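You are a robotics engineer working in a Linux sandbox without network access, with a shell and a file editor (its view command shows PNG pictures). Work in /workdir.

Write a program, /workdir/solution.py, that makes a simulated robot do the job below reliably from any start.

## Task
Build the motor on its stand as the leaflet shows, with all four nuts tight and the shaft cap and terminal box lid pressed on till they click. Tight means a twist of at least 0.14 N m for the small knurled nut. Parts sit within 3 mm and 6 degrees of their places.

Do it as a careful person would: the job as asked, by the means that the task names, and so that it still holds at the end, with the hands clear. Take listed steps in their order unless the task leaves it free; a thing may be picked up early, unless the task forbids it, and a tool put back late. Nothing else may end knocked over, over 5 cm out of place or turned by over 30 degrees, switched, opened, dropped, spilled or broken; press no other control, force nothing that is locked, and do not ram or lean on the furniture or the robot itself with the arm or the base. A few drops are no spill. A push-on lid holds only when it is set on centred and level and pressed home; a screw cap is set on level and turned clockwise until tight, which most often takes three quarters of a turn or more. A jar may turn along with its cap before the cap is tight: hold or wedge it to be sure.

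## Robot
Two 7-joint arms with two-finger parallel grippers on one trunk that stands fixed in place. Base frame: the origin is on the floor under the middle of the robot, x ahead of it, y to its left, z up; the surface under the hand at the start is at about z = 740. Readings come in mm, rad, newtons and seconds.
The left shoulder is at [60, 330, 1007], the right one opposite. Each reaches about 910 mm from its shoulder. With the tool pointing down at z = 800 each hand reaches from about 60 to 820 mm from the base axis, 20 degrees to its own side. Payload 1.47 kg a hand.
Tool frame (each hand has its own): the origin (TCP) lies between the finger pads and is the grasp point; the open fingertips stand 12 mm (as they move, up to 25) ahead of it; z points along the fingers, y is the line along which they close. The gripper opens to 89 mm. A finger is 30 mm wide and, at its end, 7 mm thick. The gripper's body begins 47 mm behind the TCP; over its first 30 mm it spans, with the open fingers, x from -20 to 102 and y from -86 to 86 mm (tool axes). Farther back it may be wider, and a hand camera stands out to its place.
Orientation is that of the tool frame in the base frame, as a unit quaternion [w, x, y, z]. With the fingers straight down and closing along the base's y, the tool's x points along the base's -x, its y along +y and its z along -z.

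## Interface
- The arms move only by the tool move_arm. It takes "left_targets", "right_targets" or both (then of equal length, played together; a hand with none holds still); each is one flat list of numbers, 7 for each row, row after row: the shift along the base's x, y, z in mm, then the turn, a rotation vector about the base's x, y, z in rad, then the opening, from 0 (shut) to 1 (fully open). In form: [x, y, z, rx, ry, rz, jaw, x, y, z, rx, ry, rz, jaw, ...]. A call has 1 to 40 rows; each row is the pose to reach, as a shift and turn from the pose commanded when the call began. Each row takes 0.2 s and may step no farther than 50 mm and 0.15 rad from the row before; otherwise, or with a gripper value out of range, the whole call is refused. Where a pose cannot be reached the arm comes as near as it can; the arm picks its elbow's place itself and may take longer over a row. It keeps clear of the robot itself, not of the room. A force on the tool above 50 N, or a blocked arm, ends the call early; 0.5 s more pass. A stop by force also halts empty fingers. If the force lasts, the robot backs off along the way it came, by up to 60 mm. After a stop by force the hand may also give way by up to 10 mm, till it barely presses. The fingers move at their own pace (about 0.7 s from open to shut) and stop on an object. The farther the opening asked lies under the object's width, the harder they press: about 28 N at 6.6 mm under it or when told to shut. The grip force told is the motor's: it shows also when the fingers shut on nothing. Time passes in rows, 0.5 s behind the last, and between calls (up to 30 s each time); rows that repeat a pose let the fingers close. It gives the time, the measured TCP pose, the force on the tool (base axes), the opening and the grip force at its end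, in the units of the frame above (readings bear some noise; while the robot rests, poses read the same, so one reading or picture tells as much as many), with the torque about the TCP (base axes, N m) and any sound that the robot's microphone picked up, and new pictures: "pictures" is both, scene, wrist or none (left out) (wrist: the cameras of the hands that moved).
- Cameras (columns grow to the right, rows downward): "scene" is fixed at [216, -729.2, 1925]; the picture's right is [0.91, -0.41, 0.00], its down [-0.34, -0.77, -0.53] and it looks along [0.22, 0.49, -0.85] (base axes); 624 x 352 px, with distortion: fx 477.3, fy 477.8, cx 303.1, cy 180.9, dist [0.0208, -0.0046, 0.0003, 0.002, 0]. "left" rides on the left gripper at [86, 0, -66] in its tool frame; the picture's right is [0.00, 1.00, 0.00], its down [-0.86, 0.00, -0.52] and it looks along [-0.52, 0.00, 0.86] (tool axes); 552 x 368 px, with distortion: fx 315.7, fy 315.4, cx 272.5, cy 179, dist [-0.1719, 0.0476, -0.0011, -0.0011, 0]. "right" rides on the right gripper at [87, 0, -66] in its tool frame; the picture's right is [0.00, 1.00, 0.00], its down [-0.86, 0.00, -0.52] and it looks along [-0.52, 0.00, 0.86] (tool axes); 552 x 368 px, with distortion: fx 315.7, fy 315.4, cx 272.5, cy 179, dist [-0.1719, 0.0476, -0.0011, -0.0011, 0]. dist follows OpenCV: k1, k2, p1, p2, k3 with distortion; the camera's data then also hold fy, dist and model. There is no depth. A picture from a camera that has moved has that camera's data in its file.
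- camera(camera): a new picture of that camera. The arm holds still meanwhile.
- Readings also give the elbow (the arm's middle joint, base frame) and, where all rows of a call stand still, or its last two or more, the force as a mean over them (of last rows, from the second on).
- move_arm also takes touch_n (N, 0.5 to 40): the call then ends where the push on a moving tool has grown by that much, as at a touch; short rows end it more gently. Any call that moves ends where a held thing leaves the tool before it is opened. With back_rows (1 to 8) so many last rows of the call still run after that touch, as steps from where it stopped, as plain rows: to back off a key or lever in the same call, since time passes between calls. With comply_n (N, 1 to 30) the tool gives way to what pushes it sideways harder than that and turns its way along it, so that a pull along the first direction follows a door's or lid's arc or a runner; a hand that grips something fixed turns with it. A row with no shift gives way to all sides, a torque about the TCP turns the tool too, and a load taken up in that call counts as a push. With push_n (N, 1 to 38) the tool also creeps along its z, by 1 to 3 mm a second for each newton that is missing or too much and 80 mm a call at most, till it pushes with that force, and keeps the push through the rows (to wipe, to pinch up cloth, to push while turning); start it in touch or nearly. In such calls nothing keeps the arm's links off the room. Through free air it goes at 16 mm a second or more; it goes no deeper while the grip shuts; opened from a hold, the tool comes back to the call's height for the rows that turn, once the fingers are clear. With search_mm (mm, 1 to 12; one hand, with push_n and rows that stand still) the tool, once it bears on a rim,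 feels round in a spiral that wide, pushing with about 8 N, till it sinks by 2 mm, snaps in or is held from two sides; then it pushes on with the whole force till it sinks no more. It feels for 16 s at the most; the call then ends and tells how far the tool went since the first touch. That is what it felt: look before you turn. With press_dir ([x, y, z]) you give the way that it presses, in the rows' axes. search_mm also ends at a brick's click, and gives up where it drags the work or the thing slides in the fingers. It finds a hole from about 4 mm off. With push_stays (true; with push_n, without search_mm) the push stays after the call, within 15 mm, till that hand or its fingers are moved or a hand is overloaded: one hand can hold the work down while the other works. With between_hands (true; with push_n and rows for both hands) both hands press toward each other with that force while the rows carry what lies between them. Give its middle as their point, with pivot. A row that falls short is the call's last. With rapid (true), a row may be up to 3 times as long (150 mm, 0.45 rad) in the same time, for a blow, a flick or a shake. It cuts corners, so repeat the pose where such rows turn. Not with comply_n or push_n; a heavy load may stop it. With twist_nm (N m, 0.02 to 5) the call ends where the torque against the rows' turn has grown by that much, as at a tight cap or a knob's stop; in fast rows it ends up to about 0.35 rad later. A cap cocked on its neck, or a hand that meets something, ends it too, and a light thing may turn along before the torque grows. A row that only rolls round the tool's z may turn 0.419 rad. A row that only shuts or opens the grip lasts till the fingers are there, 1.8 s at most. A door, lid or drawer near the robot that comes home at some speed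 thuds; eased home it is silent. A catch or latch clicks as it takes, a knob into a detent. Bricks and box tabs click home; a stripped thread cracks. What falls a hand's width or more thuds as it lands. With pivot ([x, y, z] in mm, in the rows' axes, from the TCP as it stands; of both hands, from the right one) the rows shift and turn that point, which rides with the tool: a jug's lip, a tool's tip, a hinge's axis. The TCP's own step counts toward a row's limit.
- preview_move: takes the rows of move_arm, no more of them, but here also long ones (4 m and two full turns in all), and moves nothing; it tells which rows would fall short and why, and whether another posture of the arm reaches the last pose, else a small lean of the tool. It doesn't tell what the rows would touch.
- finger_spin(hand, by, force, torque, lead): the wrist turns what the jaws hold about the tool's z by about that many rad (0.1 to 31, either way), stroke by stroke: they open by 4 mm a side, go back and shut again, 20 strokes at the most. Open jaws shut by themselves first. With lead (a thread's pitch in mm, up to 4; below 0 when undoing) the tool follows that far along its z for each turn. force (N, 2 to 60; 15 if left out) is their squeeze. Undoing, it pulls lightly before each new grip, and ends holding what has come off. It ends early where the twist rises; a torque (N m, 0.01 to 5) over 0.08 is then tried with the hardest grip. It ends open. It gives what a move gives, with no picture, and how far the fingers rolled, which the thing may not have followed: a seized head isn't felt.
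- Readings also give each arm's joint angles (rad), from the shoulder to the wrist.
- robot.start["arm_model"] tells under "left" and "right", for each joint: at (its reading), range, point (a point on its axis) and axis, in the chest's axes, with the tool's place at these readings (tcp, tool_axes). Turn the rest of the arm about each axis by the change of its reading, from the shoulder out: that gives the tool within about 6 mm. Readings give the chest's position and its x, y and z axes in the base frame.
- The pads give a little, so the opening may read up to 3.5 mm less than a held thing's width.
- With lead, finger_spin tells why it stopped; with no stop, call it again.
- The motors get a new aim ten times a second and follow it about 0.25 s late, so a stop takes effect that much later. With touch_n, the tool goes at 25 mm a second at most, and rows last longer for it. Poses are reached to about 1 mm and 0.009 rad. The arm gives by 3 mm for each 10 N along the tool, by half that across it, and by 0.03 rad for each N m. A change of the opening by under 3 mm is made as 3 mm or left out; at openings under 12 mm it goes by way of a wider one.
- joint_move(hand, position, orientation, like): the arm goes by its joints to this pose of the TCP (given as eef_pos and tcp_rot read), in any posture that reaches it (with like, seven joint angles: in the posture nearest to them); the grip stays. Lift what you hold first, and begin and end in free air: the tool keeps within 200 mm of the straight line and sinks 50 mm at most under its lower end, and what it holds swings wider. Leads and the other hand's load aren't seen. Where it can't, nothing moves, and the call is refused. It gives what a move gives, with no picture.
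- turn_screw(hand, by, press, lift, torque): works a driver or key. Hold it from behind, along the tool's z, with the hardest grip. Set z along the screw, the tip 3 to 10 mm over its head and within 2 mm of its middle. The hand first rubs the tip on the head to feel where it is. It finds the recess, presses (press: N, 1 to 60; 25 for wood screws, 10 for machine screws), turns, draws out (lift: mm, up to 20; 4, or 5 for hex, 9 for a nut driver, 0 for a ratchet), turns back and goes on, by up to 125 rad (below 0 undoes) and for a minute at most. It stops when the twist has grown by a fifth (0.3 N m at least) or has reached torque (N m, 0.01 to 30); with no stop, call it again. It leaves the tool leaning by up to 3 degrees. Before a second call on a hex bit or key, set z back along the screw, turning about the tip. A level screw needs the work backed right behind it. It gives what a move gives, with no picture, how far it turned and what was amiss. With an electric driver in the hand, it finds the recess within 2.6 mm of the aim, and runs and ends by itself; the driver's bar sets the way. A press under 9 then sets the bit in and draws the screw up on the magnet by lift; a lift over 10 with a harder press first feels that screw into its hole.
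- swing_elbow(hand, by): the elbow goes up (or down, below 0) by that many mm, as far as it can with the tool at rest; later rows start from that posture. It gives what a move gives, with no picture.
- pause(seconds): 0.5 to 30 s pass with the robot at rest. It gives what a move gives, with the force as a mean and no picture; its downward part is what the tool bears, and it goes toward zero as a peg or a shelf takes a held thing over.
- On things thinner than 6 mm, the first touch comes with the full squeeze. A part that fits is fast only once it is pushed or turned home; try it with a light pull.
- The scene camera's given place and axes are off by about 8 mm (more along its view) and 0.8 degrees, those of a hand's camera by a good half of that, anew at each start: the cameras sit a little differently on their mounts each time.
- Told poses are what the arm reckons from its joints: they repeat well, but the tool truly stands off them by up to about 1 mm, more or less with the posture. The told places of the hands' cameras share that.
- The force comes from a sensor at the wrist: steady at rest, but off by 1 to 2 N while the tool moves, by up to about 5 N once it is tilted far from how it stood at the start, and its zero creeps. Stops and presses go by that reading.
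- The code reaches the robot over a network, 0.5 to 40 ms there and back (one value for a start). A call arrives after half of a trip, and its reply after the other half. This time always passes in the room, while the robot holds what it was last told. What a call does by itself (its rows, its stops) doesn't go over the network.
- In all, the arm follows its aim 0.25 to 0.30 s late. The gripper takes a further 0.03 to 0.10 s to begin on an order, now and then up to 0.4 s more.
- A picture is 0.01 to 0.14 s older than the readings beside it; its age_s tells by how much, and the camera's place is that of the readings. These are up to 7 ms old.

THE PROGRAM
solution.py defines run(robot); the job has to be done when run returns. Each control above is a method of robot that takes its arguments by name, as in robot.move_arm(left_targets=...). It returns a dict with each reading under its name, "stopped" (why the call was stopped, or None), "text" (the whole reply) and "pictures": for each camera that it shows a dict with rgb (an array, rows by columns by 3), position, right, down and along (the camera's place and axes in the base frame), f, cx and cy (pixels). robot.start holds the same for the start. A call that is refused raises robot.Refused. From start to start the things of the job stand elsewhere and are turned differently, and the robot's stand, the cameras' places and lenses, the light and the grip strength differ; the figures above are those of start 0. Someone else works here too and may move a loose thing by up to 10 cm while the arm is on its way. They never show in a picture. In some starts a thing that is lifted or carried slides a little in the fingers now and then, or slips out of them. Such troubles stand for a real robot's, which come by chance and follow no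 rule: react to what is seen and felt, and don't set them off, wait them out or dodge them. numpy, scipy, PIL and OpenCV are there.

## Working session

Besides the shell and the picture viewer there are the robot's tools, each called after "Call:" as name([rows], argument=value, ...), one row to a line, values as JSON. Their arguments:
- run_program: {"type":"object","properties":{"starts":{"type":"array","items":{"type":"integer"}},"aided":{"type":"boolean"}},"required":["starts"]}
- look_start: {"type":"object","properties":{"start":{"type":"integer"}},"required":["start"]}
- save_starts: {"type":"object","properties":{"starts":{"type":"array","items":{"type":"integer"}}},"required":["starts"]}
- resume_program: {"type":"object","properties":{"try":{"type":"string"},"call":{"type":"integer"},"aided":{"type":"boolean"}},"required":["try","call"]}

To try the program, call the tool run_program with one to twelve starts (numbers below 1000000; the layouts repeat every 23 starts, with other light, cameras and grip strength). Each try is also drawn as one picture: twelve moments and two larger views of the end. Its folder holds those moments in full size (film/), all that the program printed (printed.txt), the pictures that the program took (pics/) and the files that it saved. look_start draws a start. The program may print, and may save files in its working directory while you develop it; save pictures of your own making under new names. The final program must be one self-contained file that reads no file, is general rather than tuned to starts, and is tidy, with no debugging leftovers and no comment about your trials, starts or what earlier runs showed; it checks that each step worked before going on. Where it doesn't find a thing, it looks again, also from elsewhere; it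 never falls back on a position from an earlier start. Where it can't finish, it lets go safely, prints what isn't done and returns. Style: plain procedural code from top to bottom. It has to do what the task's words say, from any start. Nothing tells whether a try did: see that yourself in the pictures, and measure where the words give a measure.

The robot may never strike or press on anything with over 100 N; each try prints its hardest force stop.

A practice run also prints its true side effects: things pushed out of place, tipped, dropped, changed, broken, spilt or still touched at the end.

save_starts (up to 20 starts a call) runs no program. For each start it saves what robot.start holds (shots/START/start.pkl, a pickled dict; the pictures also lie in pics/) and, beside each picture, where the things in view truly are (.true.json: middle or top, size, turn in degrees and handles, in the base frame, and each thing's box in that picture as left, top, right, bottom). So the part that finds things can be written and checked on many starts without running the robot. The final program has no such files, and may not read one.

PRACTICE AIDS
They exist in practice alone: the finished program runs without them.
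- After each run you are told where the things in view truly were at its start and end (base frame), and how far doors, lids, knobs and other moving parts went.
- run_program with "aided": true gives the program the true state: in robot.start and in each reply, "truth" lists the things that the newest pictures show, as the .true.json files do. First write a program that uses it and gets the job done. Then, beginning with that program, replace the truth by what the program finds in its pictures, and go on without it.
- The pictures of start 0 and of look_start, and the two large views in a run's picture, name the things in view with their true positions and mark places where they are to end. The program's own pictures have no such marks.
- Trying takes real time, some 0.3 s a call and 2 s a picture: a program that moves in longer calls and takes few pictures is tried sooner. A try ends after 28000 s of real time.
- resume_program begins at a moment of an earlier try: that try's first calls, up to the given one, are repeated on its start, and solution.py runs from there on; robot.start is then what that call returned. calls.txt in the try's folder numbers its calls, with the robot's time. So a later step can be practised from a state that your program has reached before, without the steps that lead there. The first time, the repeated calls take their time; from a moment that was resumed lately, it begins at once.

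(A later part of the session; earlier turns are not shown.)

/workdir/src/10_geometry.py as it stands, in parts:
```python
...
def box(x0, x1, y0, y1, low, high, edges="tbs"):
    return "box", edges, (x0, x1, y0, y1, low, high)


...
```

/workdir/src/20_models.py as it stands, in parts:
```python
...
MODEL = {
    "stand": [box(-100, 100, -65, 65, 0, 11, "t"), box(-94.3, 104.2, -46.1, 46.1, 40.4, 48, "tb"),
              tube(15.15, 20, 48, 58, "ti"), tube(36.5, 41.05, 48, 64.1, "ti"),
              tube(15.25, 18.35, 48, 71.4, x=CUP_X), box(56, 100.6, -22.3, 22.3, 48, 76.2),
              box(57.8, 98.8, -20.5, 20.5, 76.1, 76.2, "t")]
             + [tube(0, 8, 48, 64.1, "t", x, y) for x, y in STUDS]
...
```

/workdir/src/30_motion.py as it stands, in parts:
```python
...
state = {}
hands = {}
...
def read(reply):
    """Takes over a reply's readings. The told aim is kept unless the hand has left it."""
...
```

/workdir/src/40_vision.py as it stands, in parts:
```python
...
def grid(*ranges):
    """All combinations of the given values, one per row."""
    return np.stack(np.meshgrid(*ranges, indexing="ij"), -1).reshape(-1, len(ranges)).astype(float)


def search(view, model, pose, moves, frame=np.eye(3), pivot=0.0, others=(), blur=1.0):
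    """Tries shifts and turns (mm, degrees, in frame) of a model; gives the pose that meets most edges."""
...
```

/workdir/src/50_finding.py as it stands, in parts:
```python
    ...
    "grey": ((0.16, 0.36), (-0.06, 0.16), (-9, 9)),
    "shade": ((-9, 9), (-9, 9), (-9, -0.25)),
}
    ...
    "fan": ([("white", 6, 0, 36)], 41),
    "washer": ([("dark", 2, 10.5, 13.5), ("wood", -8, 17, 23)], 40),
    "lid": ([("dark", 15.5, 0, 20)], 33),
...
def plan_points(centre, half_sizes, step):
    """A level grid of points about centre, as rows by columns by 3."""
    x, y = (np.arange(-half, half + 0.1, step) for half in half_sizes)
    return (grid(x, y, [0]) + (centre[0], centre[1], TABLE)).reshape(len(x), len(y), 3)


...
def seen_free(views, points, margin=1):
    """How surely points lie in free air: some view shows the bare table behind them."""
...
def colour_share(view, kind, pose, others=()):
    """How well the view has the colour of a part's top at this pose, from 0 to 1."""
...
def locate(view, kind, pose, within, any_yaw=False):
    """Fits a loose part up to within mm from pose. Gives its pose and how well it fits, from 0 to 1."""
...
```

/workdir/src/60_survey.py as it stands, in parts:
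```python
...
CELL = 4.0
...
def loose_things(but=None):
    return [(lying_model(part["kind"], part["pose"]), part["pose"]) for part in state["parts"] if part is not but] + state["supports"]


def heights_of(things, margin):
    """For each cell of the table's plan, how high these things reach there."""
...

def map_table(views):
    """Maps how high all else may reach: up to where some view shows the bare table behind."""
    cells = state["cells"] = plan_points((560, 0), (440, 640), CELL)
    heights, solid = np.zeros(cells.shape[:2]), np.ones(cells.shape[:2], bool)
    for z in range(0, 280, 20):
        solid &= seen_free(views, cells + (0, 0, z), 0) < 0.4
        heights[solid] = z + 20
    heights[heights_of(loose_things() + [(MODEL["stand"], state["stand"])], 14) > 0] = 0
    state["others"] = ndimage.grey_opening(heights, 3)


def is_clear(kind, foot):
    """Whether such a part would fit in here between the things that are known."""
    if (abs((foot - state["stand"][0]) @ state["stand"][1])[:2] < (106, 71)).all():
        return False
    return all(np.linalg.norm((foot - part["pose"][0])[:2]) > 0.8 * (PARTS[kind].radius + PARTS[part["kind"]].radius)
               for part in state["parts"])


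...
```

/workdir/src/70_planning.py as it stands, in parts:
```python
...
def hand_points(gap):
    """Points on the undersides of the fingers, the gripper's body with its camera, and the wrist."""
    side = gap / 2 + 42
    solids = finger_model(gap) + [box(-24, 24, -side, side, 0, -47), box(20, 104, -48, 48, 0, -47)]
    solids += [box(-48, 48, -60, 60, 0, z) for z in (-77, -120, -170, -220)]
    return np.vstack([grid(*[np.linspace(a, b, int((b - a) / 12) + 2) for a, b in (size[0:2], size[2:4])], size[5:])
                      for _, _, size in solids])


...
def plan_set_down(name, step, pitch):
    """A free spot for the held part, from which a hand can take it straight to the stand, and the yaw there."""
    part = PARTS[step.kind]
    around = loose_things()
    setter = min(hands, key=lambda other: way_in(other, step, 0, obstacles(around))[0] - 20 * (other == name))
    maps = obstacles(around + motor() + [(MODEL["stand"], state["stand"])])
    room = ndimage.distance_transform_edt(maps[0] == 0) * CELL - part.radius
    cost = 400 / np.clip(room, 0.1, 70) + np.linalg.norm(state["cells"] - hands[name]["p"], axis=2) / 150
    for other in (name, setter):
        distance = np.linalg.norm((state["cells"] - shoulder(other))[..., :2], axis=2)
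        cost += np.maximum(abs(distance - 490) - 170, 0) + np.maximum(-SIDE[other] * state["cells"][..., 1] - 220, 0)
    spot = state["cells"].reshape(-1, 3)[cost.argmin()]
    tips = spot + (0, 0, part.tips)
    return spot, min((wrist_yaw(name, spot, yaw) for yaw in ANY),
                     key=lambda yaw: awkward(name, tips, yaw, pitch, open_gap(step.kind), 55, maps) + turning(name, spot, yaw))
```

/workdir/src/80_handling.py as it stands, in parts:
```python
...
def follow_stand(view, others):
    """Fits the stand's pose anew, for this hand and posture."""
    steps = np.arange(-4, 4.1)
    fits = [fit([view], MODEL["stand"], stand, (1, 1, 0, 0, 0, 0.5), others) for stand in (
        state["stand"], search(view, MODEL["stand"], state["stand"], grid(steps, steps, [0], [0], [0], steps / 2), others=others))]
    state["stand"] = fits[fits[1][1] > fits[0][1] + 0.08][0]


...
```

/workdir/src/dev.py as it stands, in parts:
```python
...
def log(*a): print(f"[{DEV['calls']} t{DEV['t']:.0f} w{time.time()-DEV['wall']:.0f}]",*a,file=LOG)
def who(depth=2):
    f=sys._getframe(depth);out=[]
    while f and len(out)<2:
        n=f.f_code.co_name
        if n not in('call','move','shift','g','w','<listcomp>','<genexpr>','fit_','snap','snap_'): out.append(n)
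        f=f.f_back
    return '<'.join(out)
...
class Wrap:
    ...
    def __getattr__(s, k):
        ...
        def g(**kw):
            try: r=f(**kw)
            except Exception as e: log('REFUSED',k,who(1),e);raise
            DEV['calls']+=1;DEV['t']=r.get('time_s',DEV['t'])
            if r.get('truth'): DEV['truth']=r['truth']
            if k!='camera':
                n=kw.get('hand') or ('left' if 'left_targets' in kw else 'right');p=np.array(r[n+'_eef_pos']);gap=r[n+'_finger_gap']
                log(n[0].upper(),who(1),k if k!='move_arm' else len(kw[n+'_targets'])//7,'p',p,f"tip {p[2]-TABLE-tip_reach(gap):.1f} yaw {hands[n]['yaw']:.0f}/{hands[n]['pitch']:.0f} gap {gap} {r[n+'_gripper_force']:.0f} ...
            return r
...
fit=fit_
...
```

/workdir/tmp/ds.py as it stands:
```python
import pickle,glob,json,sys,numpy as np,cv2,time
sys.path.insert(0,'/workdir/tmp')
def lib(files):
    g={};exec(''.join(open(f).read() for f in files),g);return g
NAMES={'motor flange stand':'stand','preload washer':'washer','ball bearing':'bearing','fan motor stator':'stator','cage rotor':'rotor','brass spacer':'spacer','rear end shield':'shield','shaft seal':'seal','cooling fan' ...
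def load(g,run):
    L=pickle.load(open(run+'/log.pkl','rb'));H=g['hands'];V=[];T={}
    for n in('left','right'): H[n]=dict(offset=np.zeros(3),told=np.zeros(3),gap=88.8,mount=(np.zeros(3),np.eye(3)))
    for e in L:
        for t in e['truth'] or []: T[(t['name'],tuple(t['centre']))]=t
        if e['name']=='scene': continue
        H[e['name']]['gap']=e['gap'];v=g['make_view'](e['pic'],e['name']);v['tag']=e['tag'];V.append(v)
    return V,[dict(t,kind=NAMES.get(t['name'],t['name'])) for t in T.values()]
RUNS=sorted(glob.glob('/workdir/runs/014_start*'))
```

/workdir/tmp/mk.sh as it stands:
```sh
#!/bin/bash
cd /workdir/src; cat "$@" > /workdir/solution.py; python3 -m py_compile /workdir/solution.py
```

View /workdir/tmp/a.png

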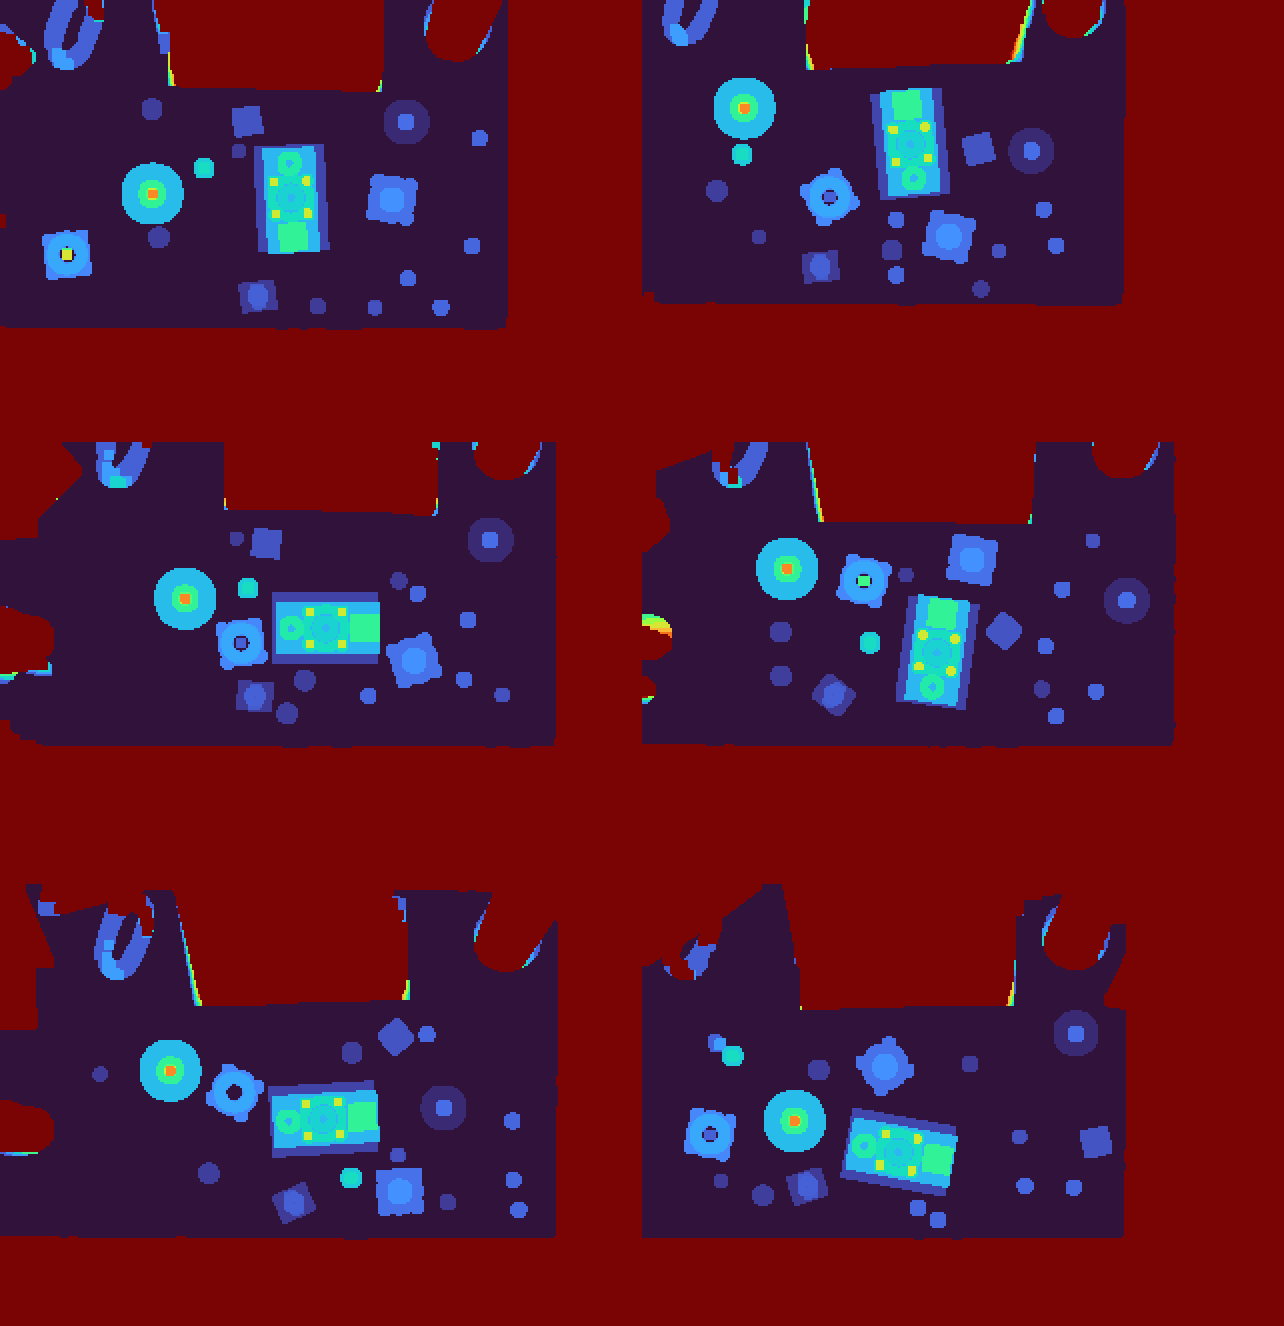

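```bash
cd /workdir/src; python3 - <<'E'
s=open('60_survey.py').read()
a=s.index('def map_table');b=s.index('def is_clear')
s=s[:a]+'''def map_table(views):
    """Maps how high all else on the table may reach: up to where some view shows the bare table behind.
    Above a hand's width, only the leaflet is left, and that leans back."""
    cells = state["cells"] = plan_points((560, 0), (440, 640), CELL)
    heights, solid = np.zeros(cells.shape[:2]), np.ones(cells.shape[:2], bool)
    for z in range(0, 280, 20):
        solid &= seen_free(views, cells + (0, 0, z), 0) < 0.4
        heights[solid] = z + 20
    heights[ndimage.binary_fill_holes(heights_of(loose_things() + [(MODEL["stand"], state["stand"])], 14) > 0)] = 0
    heights = ndimage.grey_opening(heights, 3)
    bare = ndimage.binary_opening(heights == 0, iterations=2)
    table = cv2.fillConvexPoly(np.zeros(bare.shape, np.uint8), cv2.convexHull(cv2.findNonZero(bare.astype(np.uint8))), 1)
    heights = np.minimum(heights, 90 + 2.5 * CELL * ndimage.distance_transform_edt(heights > 0))
    state.update(bare=bare, others=heights * ndimage.binary_erosion(table, iterations=3))


'''+s[b:]
open('60_survey.py','w').write(s)
s=open('70_planning.py').read()
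s=s.replace('''box(-48, 48, -60, 60, 0, z) for z in (-77, -120, -170, -220)]''','''box(-x, x, -y, y, 0, z) for z in (-80, -120, -170, -220) for x, y in ((46, 24), (24, 56))]''')
s=s.replace("edt(maps[0] == 0)",'''edt((maps[0] == 0) & state["bare"])''')
open('70_planning.py','w').write(s)
E
cd ../tmp; export OMP_NUM_THREADS=1; (python3 plan.py 1 3 7 > d0.txt 2>&1 & python3 plan.py 8 0 11 > d1.txt 2>&1; wait); cat d0.txt d1.txt; cd ../src;  ../tmp/mk.sh [0-9]*.py dev.py
```

```text
24 34 5  wash l38; bear l31 c17; stat l75; roto l29; spac l225 c16; bear l314/5 RELAY[428. 420.]; shie r27; nut r34; nut l38; nut r30; nut r31; seal l29; fan r28 c65; cap r34; lid l25/5 c71; capa l39;
26 29 4  wash l24; bear l38; stat l38; roto l172/-10; spac l36; bear l74; shie l108; nut l21/20 c96 RELAY[468. 420.]; nut l42; nut r33 in621 RELAY[592. -60.]; nut l34; seal l30; fan r32 in612 RELAY[ 480. -176.]; cap l42; lid l134/-10; capa l35;
30 28 5  wash l34; bear l33; stat l298; roto l35; spac l327/15 c7 RELAY[468. 420.]; bear l33; shie r87; nut r132; nut r35; nut r28; nut r33 in11; seal r180; fan r29/10 RELAY[ 500. -236.]; cap r41; lid l190/-20 c133 RELAY[488. 420.]; capa l31;
31 32 5  wash l140; bear l41; stat l86; roto l28/5; spac l258 c8; bear l41; shie l196/-20 c12 RELAY[508. 420.]; nut r38; nut r35; nut r41; nut r32; seal r36; fan r30; cap r155/-10 RELAY[ 468. -348.]; lid l85; capa l30;
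23 31 4  wash l55; bear r99; stat l257 c11; roto l33; spac l34; bear l31; shie r24; nut r85; nut r81; nut r39; nut r32; seal r29; fan r40; cap l96; lid r66 c6; capa r37;
34 30 5  wash l33; bear l33; stat l56; roto l29; spac l36; bear l34; shie l51; nut r55 c11; nut r40; nut r31; nut r33; seal r29; fan r39; cap r41; lid r86; capa l33;
```

Call:
run_program(starts=[35,36], aided=true)

```text
start 35: the program ran to its end; ended at 90 s after 37 calls; force stops 0; side effects: none; picture: runs/015_start35/film.png
truly, at the start (base frame, mm): motor flange stand middle [700.0, 110.0, 798.0], turned 0.0 degrees; preload washer middle [481.0, 202.0, 759.0], turned -66.0 degrees; ball bearing middle [719.0, 328.0, 744.0], turned -2.0 degrees; fan motor stator middle [633.0, 251.0, 762.0], turned 104.0 degrees; cage rotor middle [791.0, 413.0, 822.0], turned -69.0 degrees; brass spacer middle [489.0, 134.0, 744.0], turned 113.0 degrees; ball bearing middle [528.0, 427.0, 744.0], turned 66.0 degrees; rear end shield middle [576.0, -209.0, 757.0], turned -86.0 degrees; shaft seal middle [644.0, -100.0, 744.0], turned 44.0 degrees; cooling fan middle [768.0, -74.0, 752.0], turned -177.0 degrees; run capacitor middle [741.0, 243.0, 771.0], turned 100.0 degrees; small knurled nut middle [561.0, -40.0, 750.0], turned 108.0 degrees; small knurled nut middle [571.0, 15.0, 750.0], turned 16.0 degrees; small knurled nut middle [496.0, 7.0, 750.0], turned 87.0 degrees; small knurled nut middle [724.0, 5.0, 750.0], turned 6.0 degrees; shaft cap middle [641.0, -48.0, 747.0], turned -34.0 degrees
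truly, at the end (base frame, mm): motor flange stand middle [700.0, 110.0, 798.0], turned 0.0 degrees; preload washer middle [481.0, 202.0, 759.0], turned -66.0 degrees; ball bearing middle [719.0, 328.0, 744.0], turned -2.0 degrees; fan motor stator middle [633.0, 251.0, 762.0], turned 104.0 degrees; cage rotor middle [791.0, 413.0, 822.0], turned -69.0 degrees; brass spacer middle [489.0, 134.0, 744.0], turned 113.0 degrees; ball bearing middle [528.0, 427.0, 744.0], turned 66.0 degrees; rear end shield middle [576.0, -209.0, 757.0], turned -86.0 degrees; cooling fan middle [768.0, -74.0, 752.0], turned -177.0 degrees; run capacitor middle [741.0, 243.0, 771.0], turned 100.0 degrees; small knurled nut middle [571.0, 15.0, 750.0], turned 16.0 degrees; small knurled nut middle [724.0, 5.0, 750.0], turned 6.0 degrees; washer rest middle [481.0, 202.0, 749.0], turned -66.0 degrees; leaflet middle [959.0, 40.0, 873.0], turned -86.0 degrees; rotor holder middle [791.0, 413.0, 765.0], turned -69.0 degrees; red pole coil middle [625.0, -624.0, 752.0], turned 0.0 degrees
CRASH  follow_stand
    state["stand"] = fits[fits[1][1] > fits[0][1] + 0.08][0]
                     ~~~~^^^^^^^^^^^^^^^^^^^^^^^^^^^^^^^^
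TypeError: list indices must be integers or slices, not numpy.bool

start 36: the program ran to its end; ended at 109 s after 48 calls; force stops 0; side effects: fm washer is still touched; picture: runs/015_start36/film.png
truly, at the start (base frame, mm): motor flange stand middle [555.0, -3.0, 798.0], turned -97.0 degrees; preload washer middle [471.0, 194.0, 759.0], turned -69.0 degrees; ball bearing middle [548.0, 145.0, 744.0], turned -58.0 degrees; fan motor stator middle [446.0, 432.0, 762.0], turned 22.0 degrees; cage rotor middle [632.0, 210.0, 822.0], turned -81.0 degrees; brass spacer middle [418.0, -93.0, 744.0], turned -4.0 degrees; ball bearing middle [333.0, 183.0, 744.0], turned -148.0 degrees; rear end shield middle [479.0, -179.0, 757.0], turned 5.0 degrees; shaft seal middle [342.0, -245.0, 744.0], turned 158.0 degrees; cooling fan middle [613.0, -329.0, 752.0], turned -46.0 degrees; run capacitor middle [381.0, 71.0, 771.0], turned 137.0 degrees; small knurled nut middle [704.0, -121.0, 750.0], turned -38.0 degrees; small knurled nut middle [521.0, -456.0, 750.0], turned 2.0 degrees; small knurled nut middle [459.0, -380.0, 750.0], turned 107.0 degrees; small knurled nut middle [500.0, -255.0, 750.0], turned 101.0 degrees; shaft cap middle [698.0, -244.0, 747.0], turned -62.0 degrees
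truly, at the end (base frame, mm): motor flange stand middle [555.0, -3.0, 798.0], turned -97.0 degrees; preload washer middle [554.0, -1.0, 810.0], turned -97.0 degrees; ball bearing middle [548.0, 145.0, 744.0], turned -58.0 degrees; rear end shield middle [479.0, -179.0, 757.0], turned 5.0 degrees; cooling fan middle [613.0, -329.0, 752.0], turned -46.0 degrees; small knurled nut middle [704.0, -121.0, 750.0], turned -38.0 degrees; small knurled nut middle [521.0, -456.0, 750.0], turned 2.0 degrees; small knurled nut middle [459.0, -380.0, 750.0], turned 107.0 degrees; small knurled nut middle [500.0, -255.0, 750.0], turned 101.0 degrees; shaft cap middle [698.0, -244.0, 747.0], turned -62.0 degrees; terminal box lid middle [695.0, -35.0, 748.0], turned -114.0 degrees; rotor holder middle [632.0, 210.0, 765.0], turned -81.0 degrees; leaflet middle [864.0, -29.0, 873.0], turned -87.0 degrees
CRASH  follow_stand
    state["stand"] = fits[fits[1][1] > fits[0][1] + 0.08][0]
                     ~~~~^^^^^^^^^^^^^^^^^^^^^^^^^^^^^^^^
TypeError: list indices must be integers or slices, not numpy.bool
```

```bash
cd /workdir; cut -c1-250 runs/015_start36/log.txt | head -75
```

```text
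[1 t2 w3] R park<begin joint_move p [ 400.  -420.  1059.6] tip 307.5 yaw 0/0 gap 88.8 0N F [0.  0.  0.1] T [-0.01, 0.0, 0.01] j1,7 [ 0.  -2.4] 
[2 t4 w5] L park<begin joint_move p [ 399.5  420.3 1060.2] tip 308.1 yaw 0/0 gap 88.8 0N F [ 0.2 -0.1  0.2] T [0.02, 0.02, -0.01] j1,7 [ 0.  -2.4] 
[3 t7 w10] R travel<look_at 12 p [ 481.1  -38.8 1079.4] tip 327.3 yaw -0/-10 gap 88.8 0N F [-0.1 -0.1 -0.1] T [0.01, 0.0, 0.0] j1,7 [ 0.5 -2.6] 
[4 t7 w13] ** find_stand 0.72
[5 t10 w16] R travel<look_at 6 p [541.   -5.  937.8] tip 185.7 yaw 3/-10 gap 88.8 0N F [-0.3  0.  -0.2] T [0.0, -0.03, 0.0] j1,7 [ 0.5 -2.6] 
[7 t13 w21] R travel<look_at 13 p [548.6   7.7 938.1] tip 186.0 yaw -67/-10 gap 88.8 0N F [-0.1 -0.1 -0.1] T [0.01, 0.01, 0.0] j1,7 [ 0.5 -1.5] 
[9 t16 w25] R travel<look_at 14 p [566.1   3.1 937.9] tip 185.8 yaw -147/-10 gap 88.8 0N F [0.1 0.  0.3] T [-0.01, 0.04, 0.01] j1,7 [ 0.8 -0.1] 
[11 t20 w31] R travel<look_at 14 p [564.2 -12.9 937.8] tip 185.7 yaw -227/-10 gap 88.8 0N F [0.1 0.1 0.1] T [-0.02, 0.03, -0.01] j1,7 [1.  1.4] 
[12 t20 w34] ** calibrate right [555.3  -0.7 740. ] -96.3 q 0.69 [-2.2 -2.  -8. ]
[13 t25 w41] R travel<look_at 18 p [ 528.2 -190.7 1036.7] tip 284.6 yaw -136/-15 gap 88.8 0N F [0.5 0.1 0.2] T [-0.01, 0.09, 0.03] j1,7 [ 0.9 -0.5] 
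[15 t30 w48] R travel<look_at 19 p [ 610.  -204.7 1032. ] tip 279.9 yaw -21/-10 gap 88.8 0N F [-0.2 -0.3 -0.3] T [0.04, -0.03, -0.01] j1,7 [ 0.6 -2.7] 
[17 t32 w53] R travel<look_at 6 p [ 539.9 -370.  1040.5] tip 288.4 yaw -36/-20 gap 88.8 0N F [-0.3 -0.4 -0.3] T [0.05, -0.03, -0.03] j1,7 [ 0.4 -2.8] 
[19 t33 w57] R travel<park 6 p [ 400.8 -420.1 1059. ] tip 306.9 yaw -46/0 gap 88.8 0N F [-0.2 -0.1 -0.1] T [0.02, -0.03, 0.01] j1,7 [ 0.5 -2.3] 
[20 t36 w60] L travel<look_at 12 p [ 481.7   39.2 1078.8] tip 326.7 yaw 0/-10 gap 88.8 0N F [0.1 0.  0.2] T [0.0, 0.01, 0.0] j1,7 [ 0.5 -2.6] 
[22 t38 w63] L travel<look_at 6 p [543.   -0.1 938.8] tip 186.7 yaw -4/-10 gap 88.8 0N F [ 0.  -0.3  0. ] T [0.06, 0.01, -0.01] j1,7 [ 0.5 -2.6] 
[24 t42 w68] L travel<look_at 13 p [551.2 -11.8 938.9] tip 186.8 yaw 66/-10 gap 88.8 0N F [0.6 0.1 0.1] T [-0.01, 0.1, -0.01] j1,7 [ 0.5 -1.5] 
[26 t45 w73] L travel<look_at 14 p [565.8  -8.2 939.6] tip 187.5 yaw 146/-10 gap 88.8 0N F [0.3 0.  0.1] T [0.0, 0.05, 0.0] j1,7 [ 0.8 -0.1] 
[28 t48 w77] L travel<look_at 14 p [564.7   8.9 937.8] tip 185.7 yaw 226/-10 gap 88.8 0N F [ 0.4 -0.2  0. ] T [0.03, 0.07, 0.01] j1,7 [1.  1.4] 
[29 t48 w80] ** calibrate left [554.   -0.6 740. ] -97.0 q 0.67 [ 0.7  5.9 -3. ]
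[30 t54 w86] L travel<look_at 18 p [ 526.8  187.8 1037.6] tip 285.5 yaw 136/-15 gap 88.8 0N F [ 0.5 -0.2  0.4] T [0.05, 0.08, -0.01] j1,7 [ 0.9 -0.5] 
[32 t59 w93] L travel<look_at 19 p [ 608.6  204.8 1032.8] tip 280.7 yaw 21/-10 gap 88.8 0N F [ 0.2 -0.4 -0.2] T [0.06, 0.04, -0.02] j1,7 [ 0.6 -2.7] 
[34 t61 w97] L travel<look_at 6 p [ 539.4  369.1 1041.4] tip 289.3 yaw 36/-20 gap 88.8 0N F [ 0.3 -0.4  0.1] T [0.06, 0.05, -0.03] j1,7 [ 0.4 -2.8] 
[35 t61 w126] ** add_parts stator[444. 432.] shield[ 480. -179.] rotor[632. 210.] fan[ 614. -330.] washer[469. 193.] lid[697. -33.] bearing[547. 146.] bearing[331. 181.] capacitor[380.  71.] nut[ 459. -381.] nut[ 498. -255.] nut[ 707. -120.] nut[ 524
[35 t61 w130] === STEP 0 washer
[35 t61 w130] ** plan_grasp washer [468.9 193.1 758. ] -> left 10 0 True
[36 t94 w163] L travel<approach 12 p [469.7 192.9 810.9] tip 50.1 yaw 10/0 gap 60.0 0N F [ 0.1 -0.4  0.3] T [0.06, 0.02, 0.0] j1,7 [ 0.8 -2.7] 
[37 t94 w164]   fit locate<approach washer q 0.74 n 277 moved(tool) [-0.1 -0.2 -0. ] z 18.0 lean 0.0 yaw 110.9 at [470.4 194.3] intool  col 0.34 TRUE-est [ 0.6 -0.3] z 18 tilt 0 yaw -69.0
[38 t96 w167] L travel<look_at 9 p [ 433.1  179.1 1019.7] tip 267.6 yaw 21/-15 gap 88.8 0N F [ 0.  -0.1  0.1] T [0.03, 0.01, -0.02] j1,7 [ 0.7 -2.5] 
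[39 t96 w169] ** add_parts stator[444. 432.] shield[ 480. -179.] rotor[632. 210.] fan[ 614. -330.] lid[697. -33.] bearing[547. 146.] bearing[331. 181.] capacitor[380.  71.] nut[ 459. -381.] nut[ 498. -255.] nut[ 707. -120.] nut[ 524. -458.] cap[ 699.
[39 t96 w169] ** plan_grasp washer [469.7 194.  758. ] -> left 20 0 True
[40 t100 w172] L travel<approach 9 p [470.1 194.5 810.2] tip 49.4 yaw 20/0 gap 60.0 0N F [ 0.5 -0.5  0.1] T [0.07, 0.07, 0.01] j1,7 [ 0.8 -2.6] 
[41 t100 w173]   fit locate<approach washer q 0.84 n 277 moved(tool) [-0.3 -0.1  0. ] z 18.0 lean 0.0 yaw 110.8 at [470.3 194.3] intool  col 0.30 TRUE-est [ 0.7 -0.3] z 18 tilt 0 yaw -69.0
[41 t100 w173] ** approach 
[42 t101 w174] L grasp<do_step 1 p [470.  194.5 810.3] tip 46.3 yaw 20/0 gap 38.9 0N F [ 0.5 -0.4  0.2] T [0.06, 0.08, 0.01] j1,7 [ 0.8 -2.6] 
[43 t102 w175] L settle<grasp 2 p [471.3 194.4 794. ] tip 30.0 yaw 21/0 gap 38.9 0N F [-0.1  0.   0.1] T [0.0, -0.01, 0.0] j1,7 [ 0.8 -2.6] 
[44 t103 w176] L grasp<do_step 1 p [470.8 194.1 781.9] tip 17.9 yaw 21/0 gap 38.9 0N F [ 0.1 -0.2  0.1] T [0.02, 0.03, 0.0] j1,7 [ 0.8 -2.6] 
[45 t104 w178] L grasp<do_step 2 p [470.7 194.2 781.8] tip 17.1 yaw 21/0 gap 29.2 28N F [ 0.2 -0.2  0.2] T [0.03, 0.04, 0.0] j1,7 [ 0.8 -2.6] 
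[46 t105 w181] L rise<grasp 4 p [471.  194.3 817.3] tip 52.6 yaw 21/0 gap 29.2 28N F [ 0.3 -0.2 -0.2] T [0.03, 0.05, 0.0] j1,7 [ 0.8 -2.5] 
[46 t105 w181] ** grasp 
[47 t109 w188] L travel<line_up 15 p [554.4  -0.8 833. ] tip 68.3 yaw -7/0 gap 29.2 28N F [ 0.1 -0.3  0.4] T [0.04, 0.02, -0.02] j1,7 [ 0.9 -2.8] 
[48 t109 w189]   fit measure_hold<line_up washer q 0.47 n 92 moved(tool) [-0.8  0.1 -0. ] z 68.9 lean 0.1 yaw 83.2 at [554.5  -1.2] intool [-1.1  0.1 23.8] col 0.21 TRUE-est [-0.5  0.2] z 69 tilt 1 yaw -97.0
[48 t109 w190]   fit measure_hold<line_up washer q 0.43 n 92 moved(tool) [0.1 0.1 0.1] z 71.8 lean 0.4 yaw 83.2 at [551.6  -0.9] intool [ 1.8  0.1 21. ] col 0.19 TRUE-est [ 2.4 -0.1] z 69 tilt 1 yaw -97.0
[48 t109 w190] ** measure_hold slid 0.0
[48 t109 w190]   fit follow_stand<line_up stand q 0.58 n 1119 moved(tool) [ 0.1  0.1 -0. ] z -0.0 lean 0.0 yaw -97.0 at [553.9  -0.5] intool   TRUE-est [ 1.4 -0.4] z 0 tilt 0 yaw -97.0
[48 t109 w190]   fit follow_stand<line_up stand q 0.58 n 1119 moved(tool) [ 0.1  0.1 -0. ] z -0.0 lean 0.0 yaw -97.0 at [553.9  -0.5] intool   TRUE-est [ 1.4 -0.4] z 0 tilt 0 yaw -97.0
[48 t109 w190] Traceback (most recent call last):
  File "solution.py", line 1370, in run
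    try: _run(Wrap(robot))
         ~~~~^^^^^^^^^^^^^
  File "solution.py", line 1277, in run
    do_step(step)
    ~~~~~~~^^^^^^
  File "solution.py", line 1361, in do_step
    log('=== STEP',state['done'],step.kind);_do_step(step)
                                            ~~~~~~~~^^^^^^
  File "solution.py", line 1251, in do_step
    set_in(name, step)
    ~~~~~~^^^^^^^^^^^^
  File "solution.py", line 1345, in w
    try: out=fn(*a,**k)
             ~~^^^^^^^^
  File "solution.py", line 1171, in set_in
    line_up(name, step, way_in(name, step, level_pitch(name), obstacles(loose_things()))[1])
    ~~~~~~~^^^^^^^^^^^^^^^^^^^^^^^^^^^^^^^^^^^^^^^^^^^^^^^^^^^^^^^^^^^^^^^^^^^^^^^^^^^^^^^^^
  File "solution.py", line 1125, in line_up
    follow_stand(view, motor() + [(MODEL[step.kind], held_pose(name))])
    ~~~~~~~~~~~~^^^^^^^^^^^^^^^^^^^^^^^^^^^^^^^^^^^^^^^^^^^^^^^^^^^^^^^
  File "solution.py", line 1115, in follow_stand
    state["stand"] = fits[fits[1][1] > fits[0][1] + 0.08][0]
                     ~~~~^^^^^^^^^^^^^^^^^^^^^^^^^^^^^^^^
TypeError: list indices must be integers or slices, not numpy.bool

[48 t109 w190] END 0
```

```bash
cd /workdir; ls runs/015_start36/dbg/*.jpg; cat > tmp/cr.py <<'E'
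import sys,cv2,numpy as np,os
# cr.py out cols x0 y0 x1 y1 scale files...
out,cols=sys.argv[1],int(sys.argv[2]);x0,y0,x1,y1=map(int,sys.argv[3:7]);sc=float(sys.argv[7]);I=[]
for f in sys.argv[8:]:
    im=cv2.resize(cv2.imread(f)[y0:y1,x0:x1],None,fx=sc,fy=sc,interpolation=cv2.INTER_AREA if sc<1 else cv2.INTER_CUBIC)
    t=f.split('/');cv2.putText(im,t[-3].split('start')[-1]+' '+t[-1][:-4],(3,13),0,.45,(255,255,255),1,cv2.LINE_AA);I.append(im)
I+=[I[0]*0]*(-len(I)%cols)
cv2.imwrite(out,np.vstack([np.hstack(I[i:i+cols]) for i in range(0,len(I),cols)]))
E
python3 tmp/cr.py tmp/a.png 2 200 50 900 650 1 runs/015_start36/dbg/0037*jpg runs/015_start36/dbg/0048*jpg
```

```text
runs/015_start36/dbg/0037_locate_washer_1.jpg
runs/015_start36/dbg/0041_locate_washer_2.jpg
runs/015_start36/dbg/0048_follow_stand_stand_5.jpg
runs/015_start36/dbg/0048_follow_stand_stand_6.jpg
runs/015_start36/dbg/0048_measure_hold_washer_3.jpg
runs/015_start36/dbg/0048_measure_hold_washer_4.jpg
```

View /workdir/tmp/a.png

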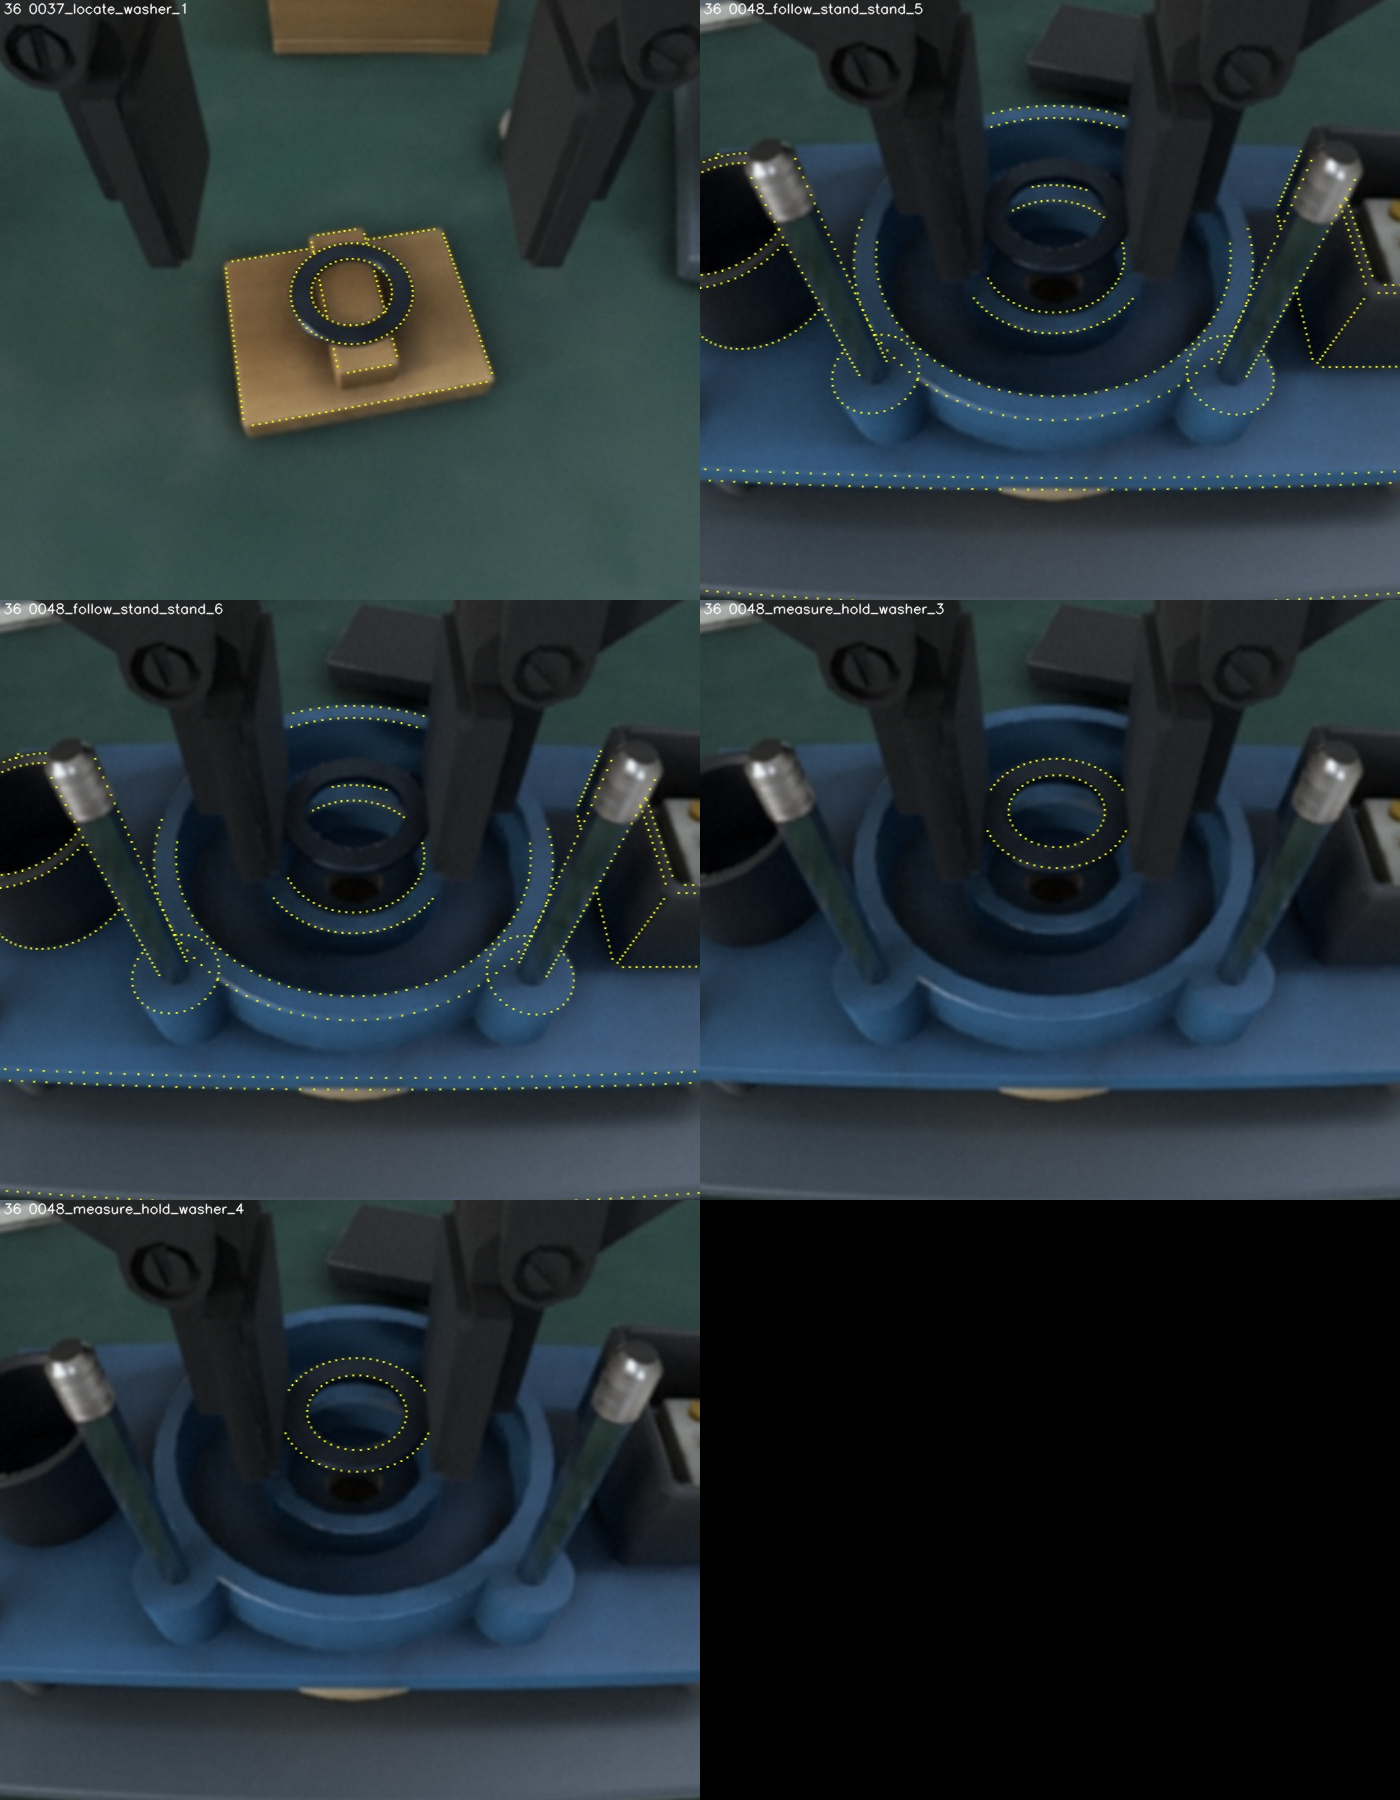

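```bash
cd /workdir/src; python3 - <<'E'
s=open('80_handling.py').read()
s=s.replace('''    fits = [fit([view], MODEL["stand"], stand, (1, 1, 0, 0, 0, 0.5), others) for stand in (
        state["stand"], search(view, MODEL["stand"], state["stand"], grid(steps, steps, [0], [0], [0], steps / 2), others=others))]
    state["stand"] = fits[fits[1][1] > fits[0][1] + 0.08][0]
''','''    crept = search(view, MODEL["stand"], state["stand"], grid(steps, steps, [0], [0], [0], steps / 2), others=others)
    (stand, share), (crept, crept_share) = (fit([view], MODEL["stand"], pose, (1, 1, 0, 0, 0, 0.5), others)
                                            for pose in (state["stand"], crept))
    state["stand"] = crept if crept_share > share + 0.08 else stand
''')
open('80_handling.py','w').write(s)
s=open('50_finding.py').read()
s=s.replace('''    "shade":''','''    "steel": ((0.0, 0.38), (-0.04, 0.34), (-9, 0.2)),
    "shade":''').replace('''[("dark", 2, 10.5''','''[("steel", 2, 10.5''')
open('50_finding.py','w').write(s)
s=open('dev.py').read()
s=s.replace("log(n[0].upper(),who(1)","read(r);log(n[0].upper(),who(1)")
open('dev.py','w').write(s)
E
../tmp/mk.sh [0-9]*.py dev.py; cd ../tmp; cat > rep.py <<'E'
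from ds import *
np.set_printoptions(suppress=True,precision=2,linewidth=200)
g=lib(sorted(glob.glob('/workdir/src/[0-9]*.py')));globals().update({k:v for k,v in g.items() if not k.startswith('__')})
def restore(f):
    d=pickle.load(open(f,'rb'));v=d['view'];v['rgb']=cv2.imdecode(d['png'],1);v['image']=cv2.GaussianBlur(v['rgb'].astype(np.float32),(0,0),0.6)
    hands[v['name']]=d['hand'];state.update(d['state']);return v,d
E
python3 - <<'E'
from rep import *
v,d=restore('/workdir/runs/015_start36/dbg/0037.pkl');p=[p for p in state['parts'] if p['kind']=='washer'][0]
pose,q=locate(v,'washer',p['pose'],12);print(q,colour_share(v,'washer',pose))
E
```

```text
0.7386744805621757 1.0
```

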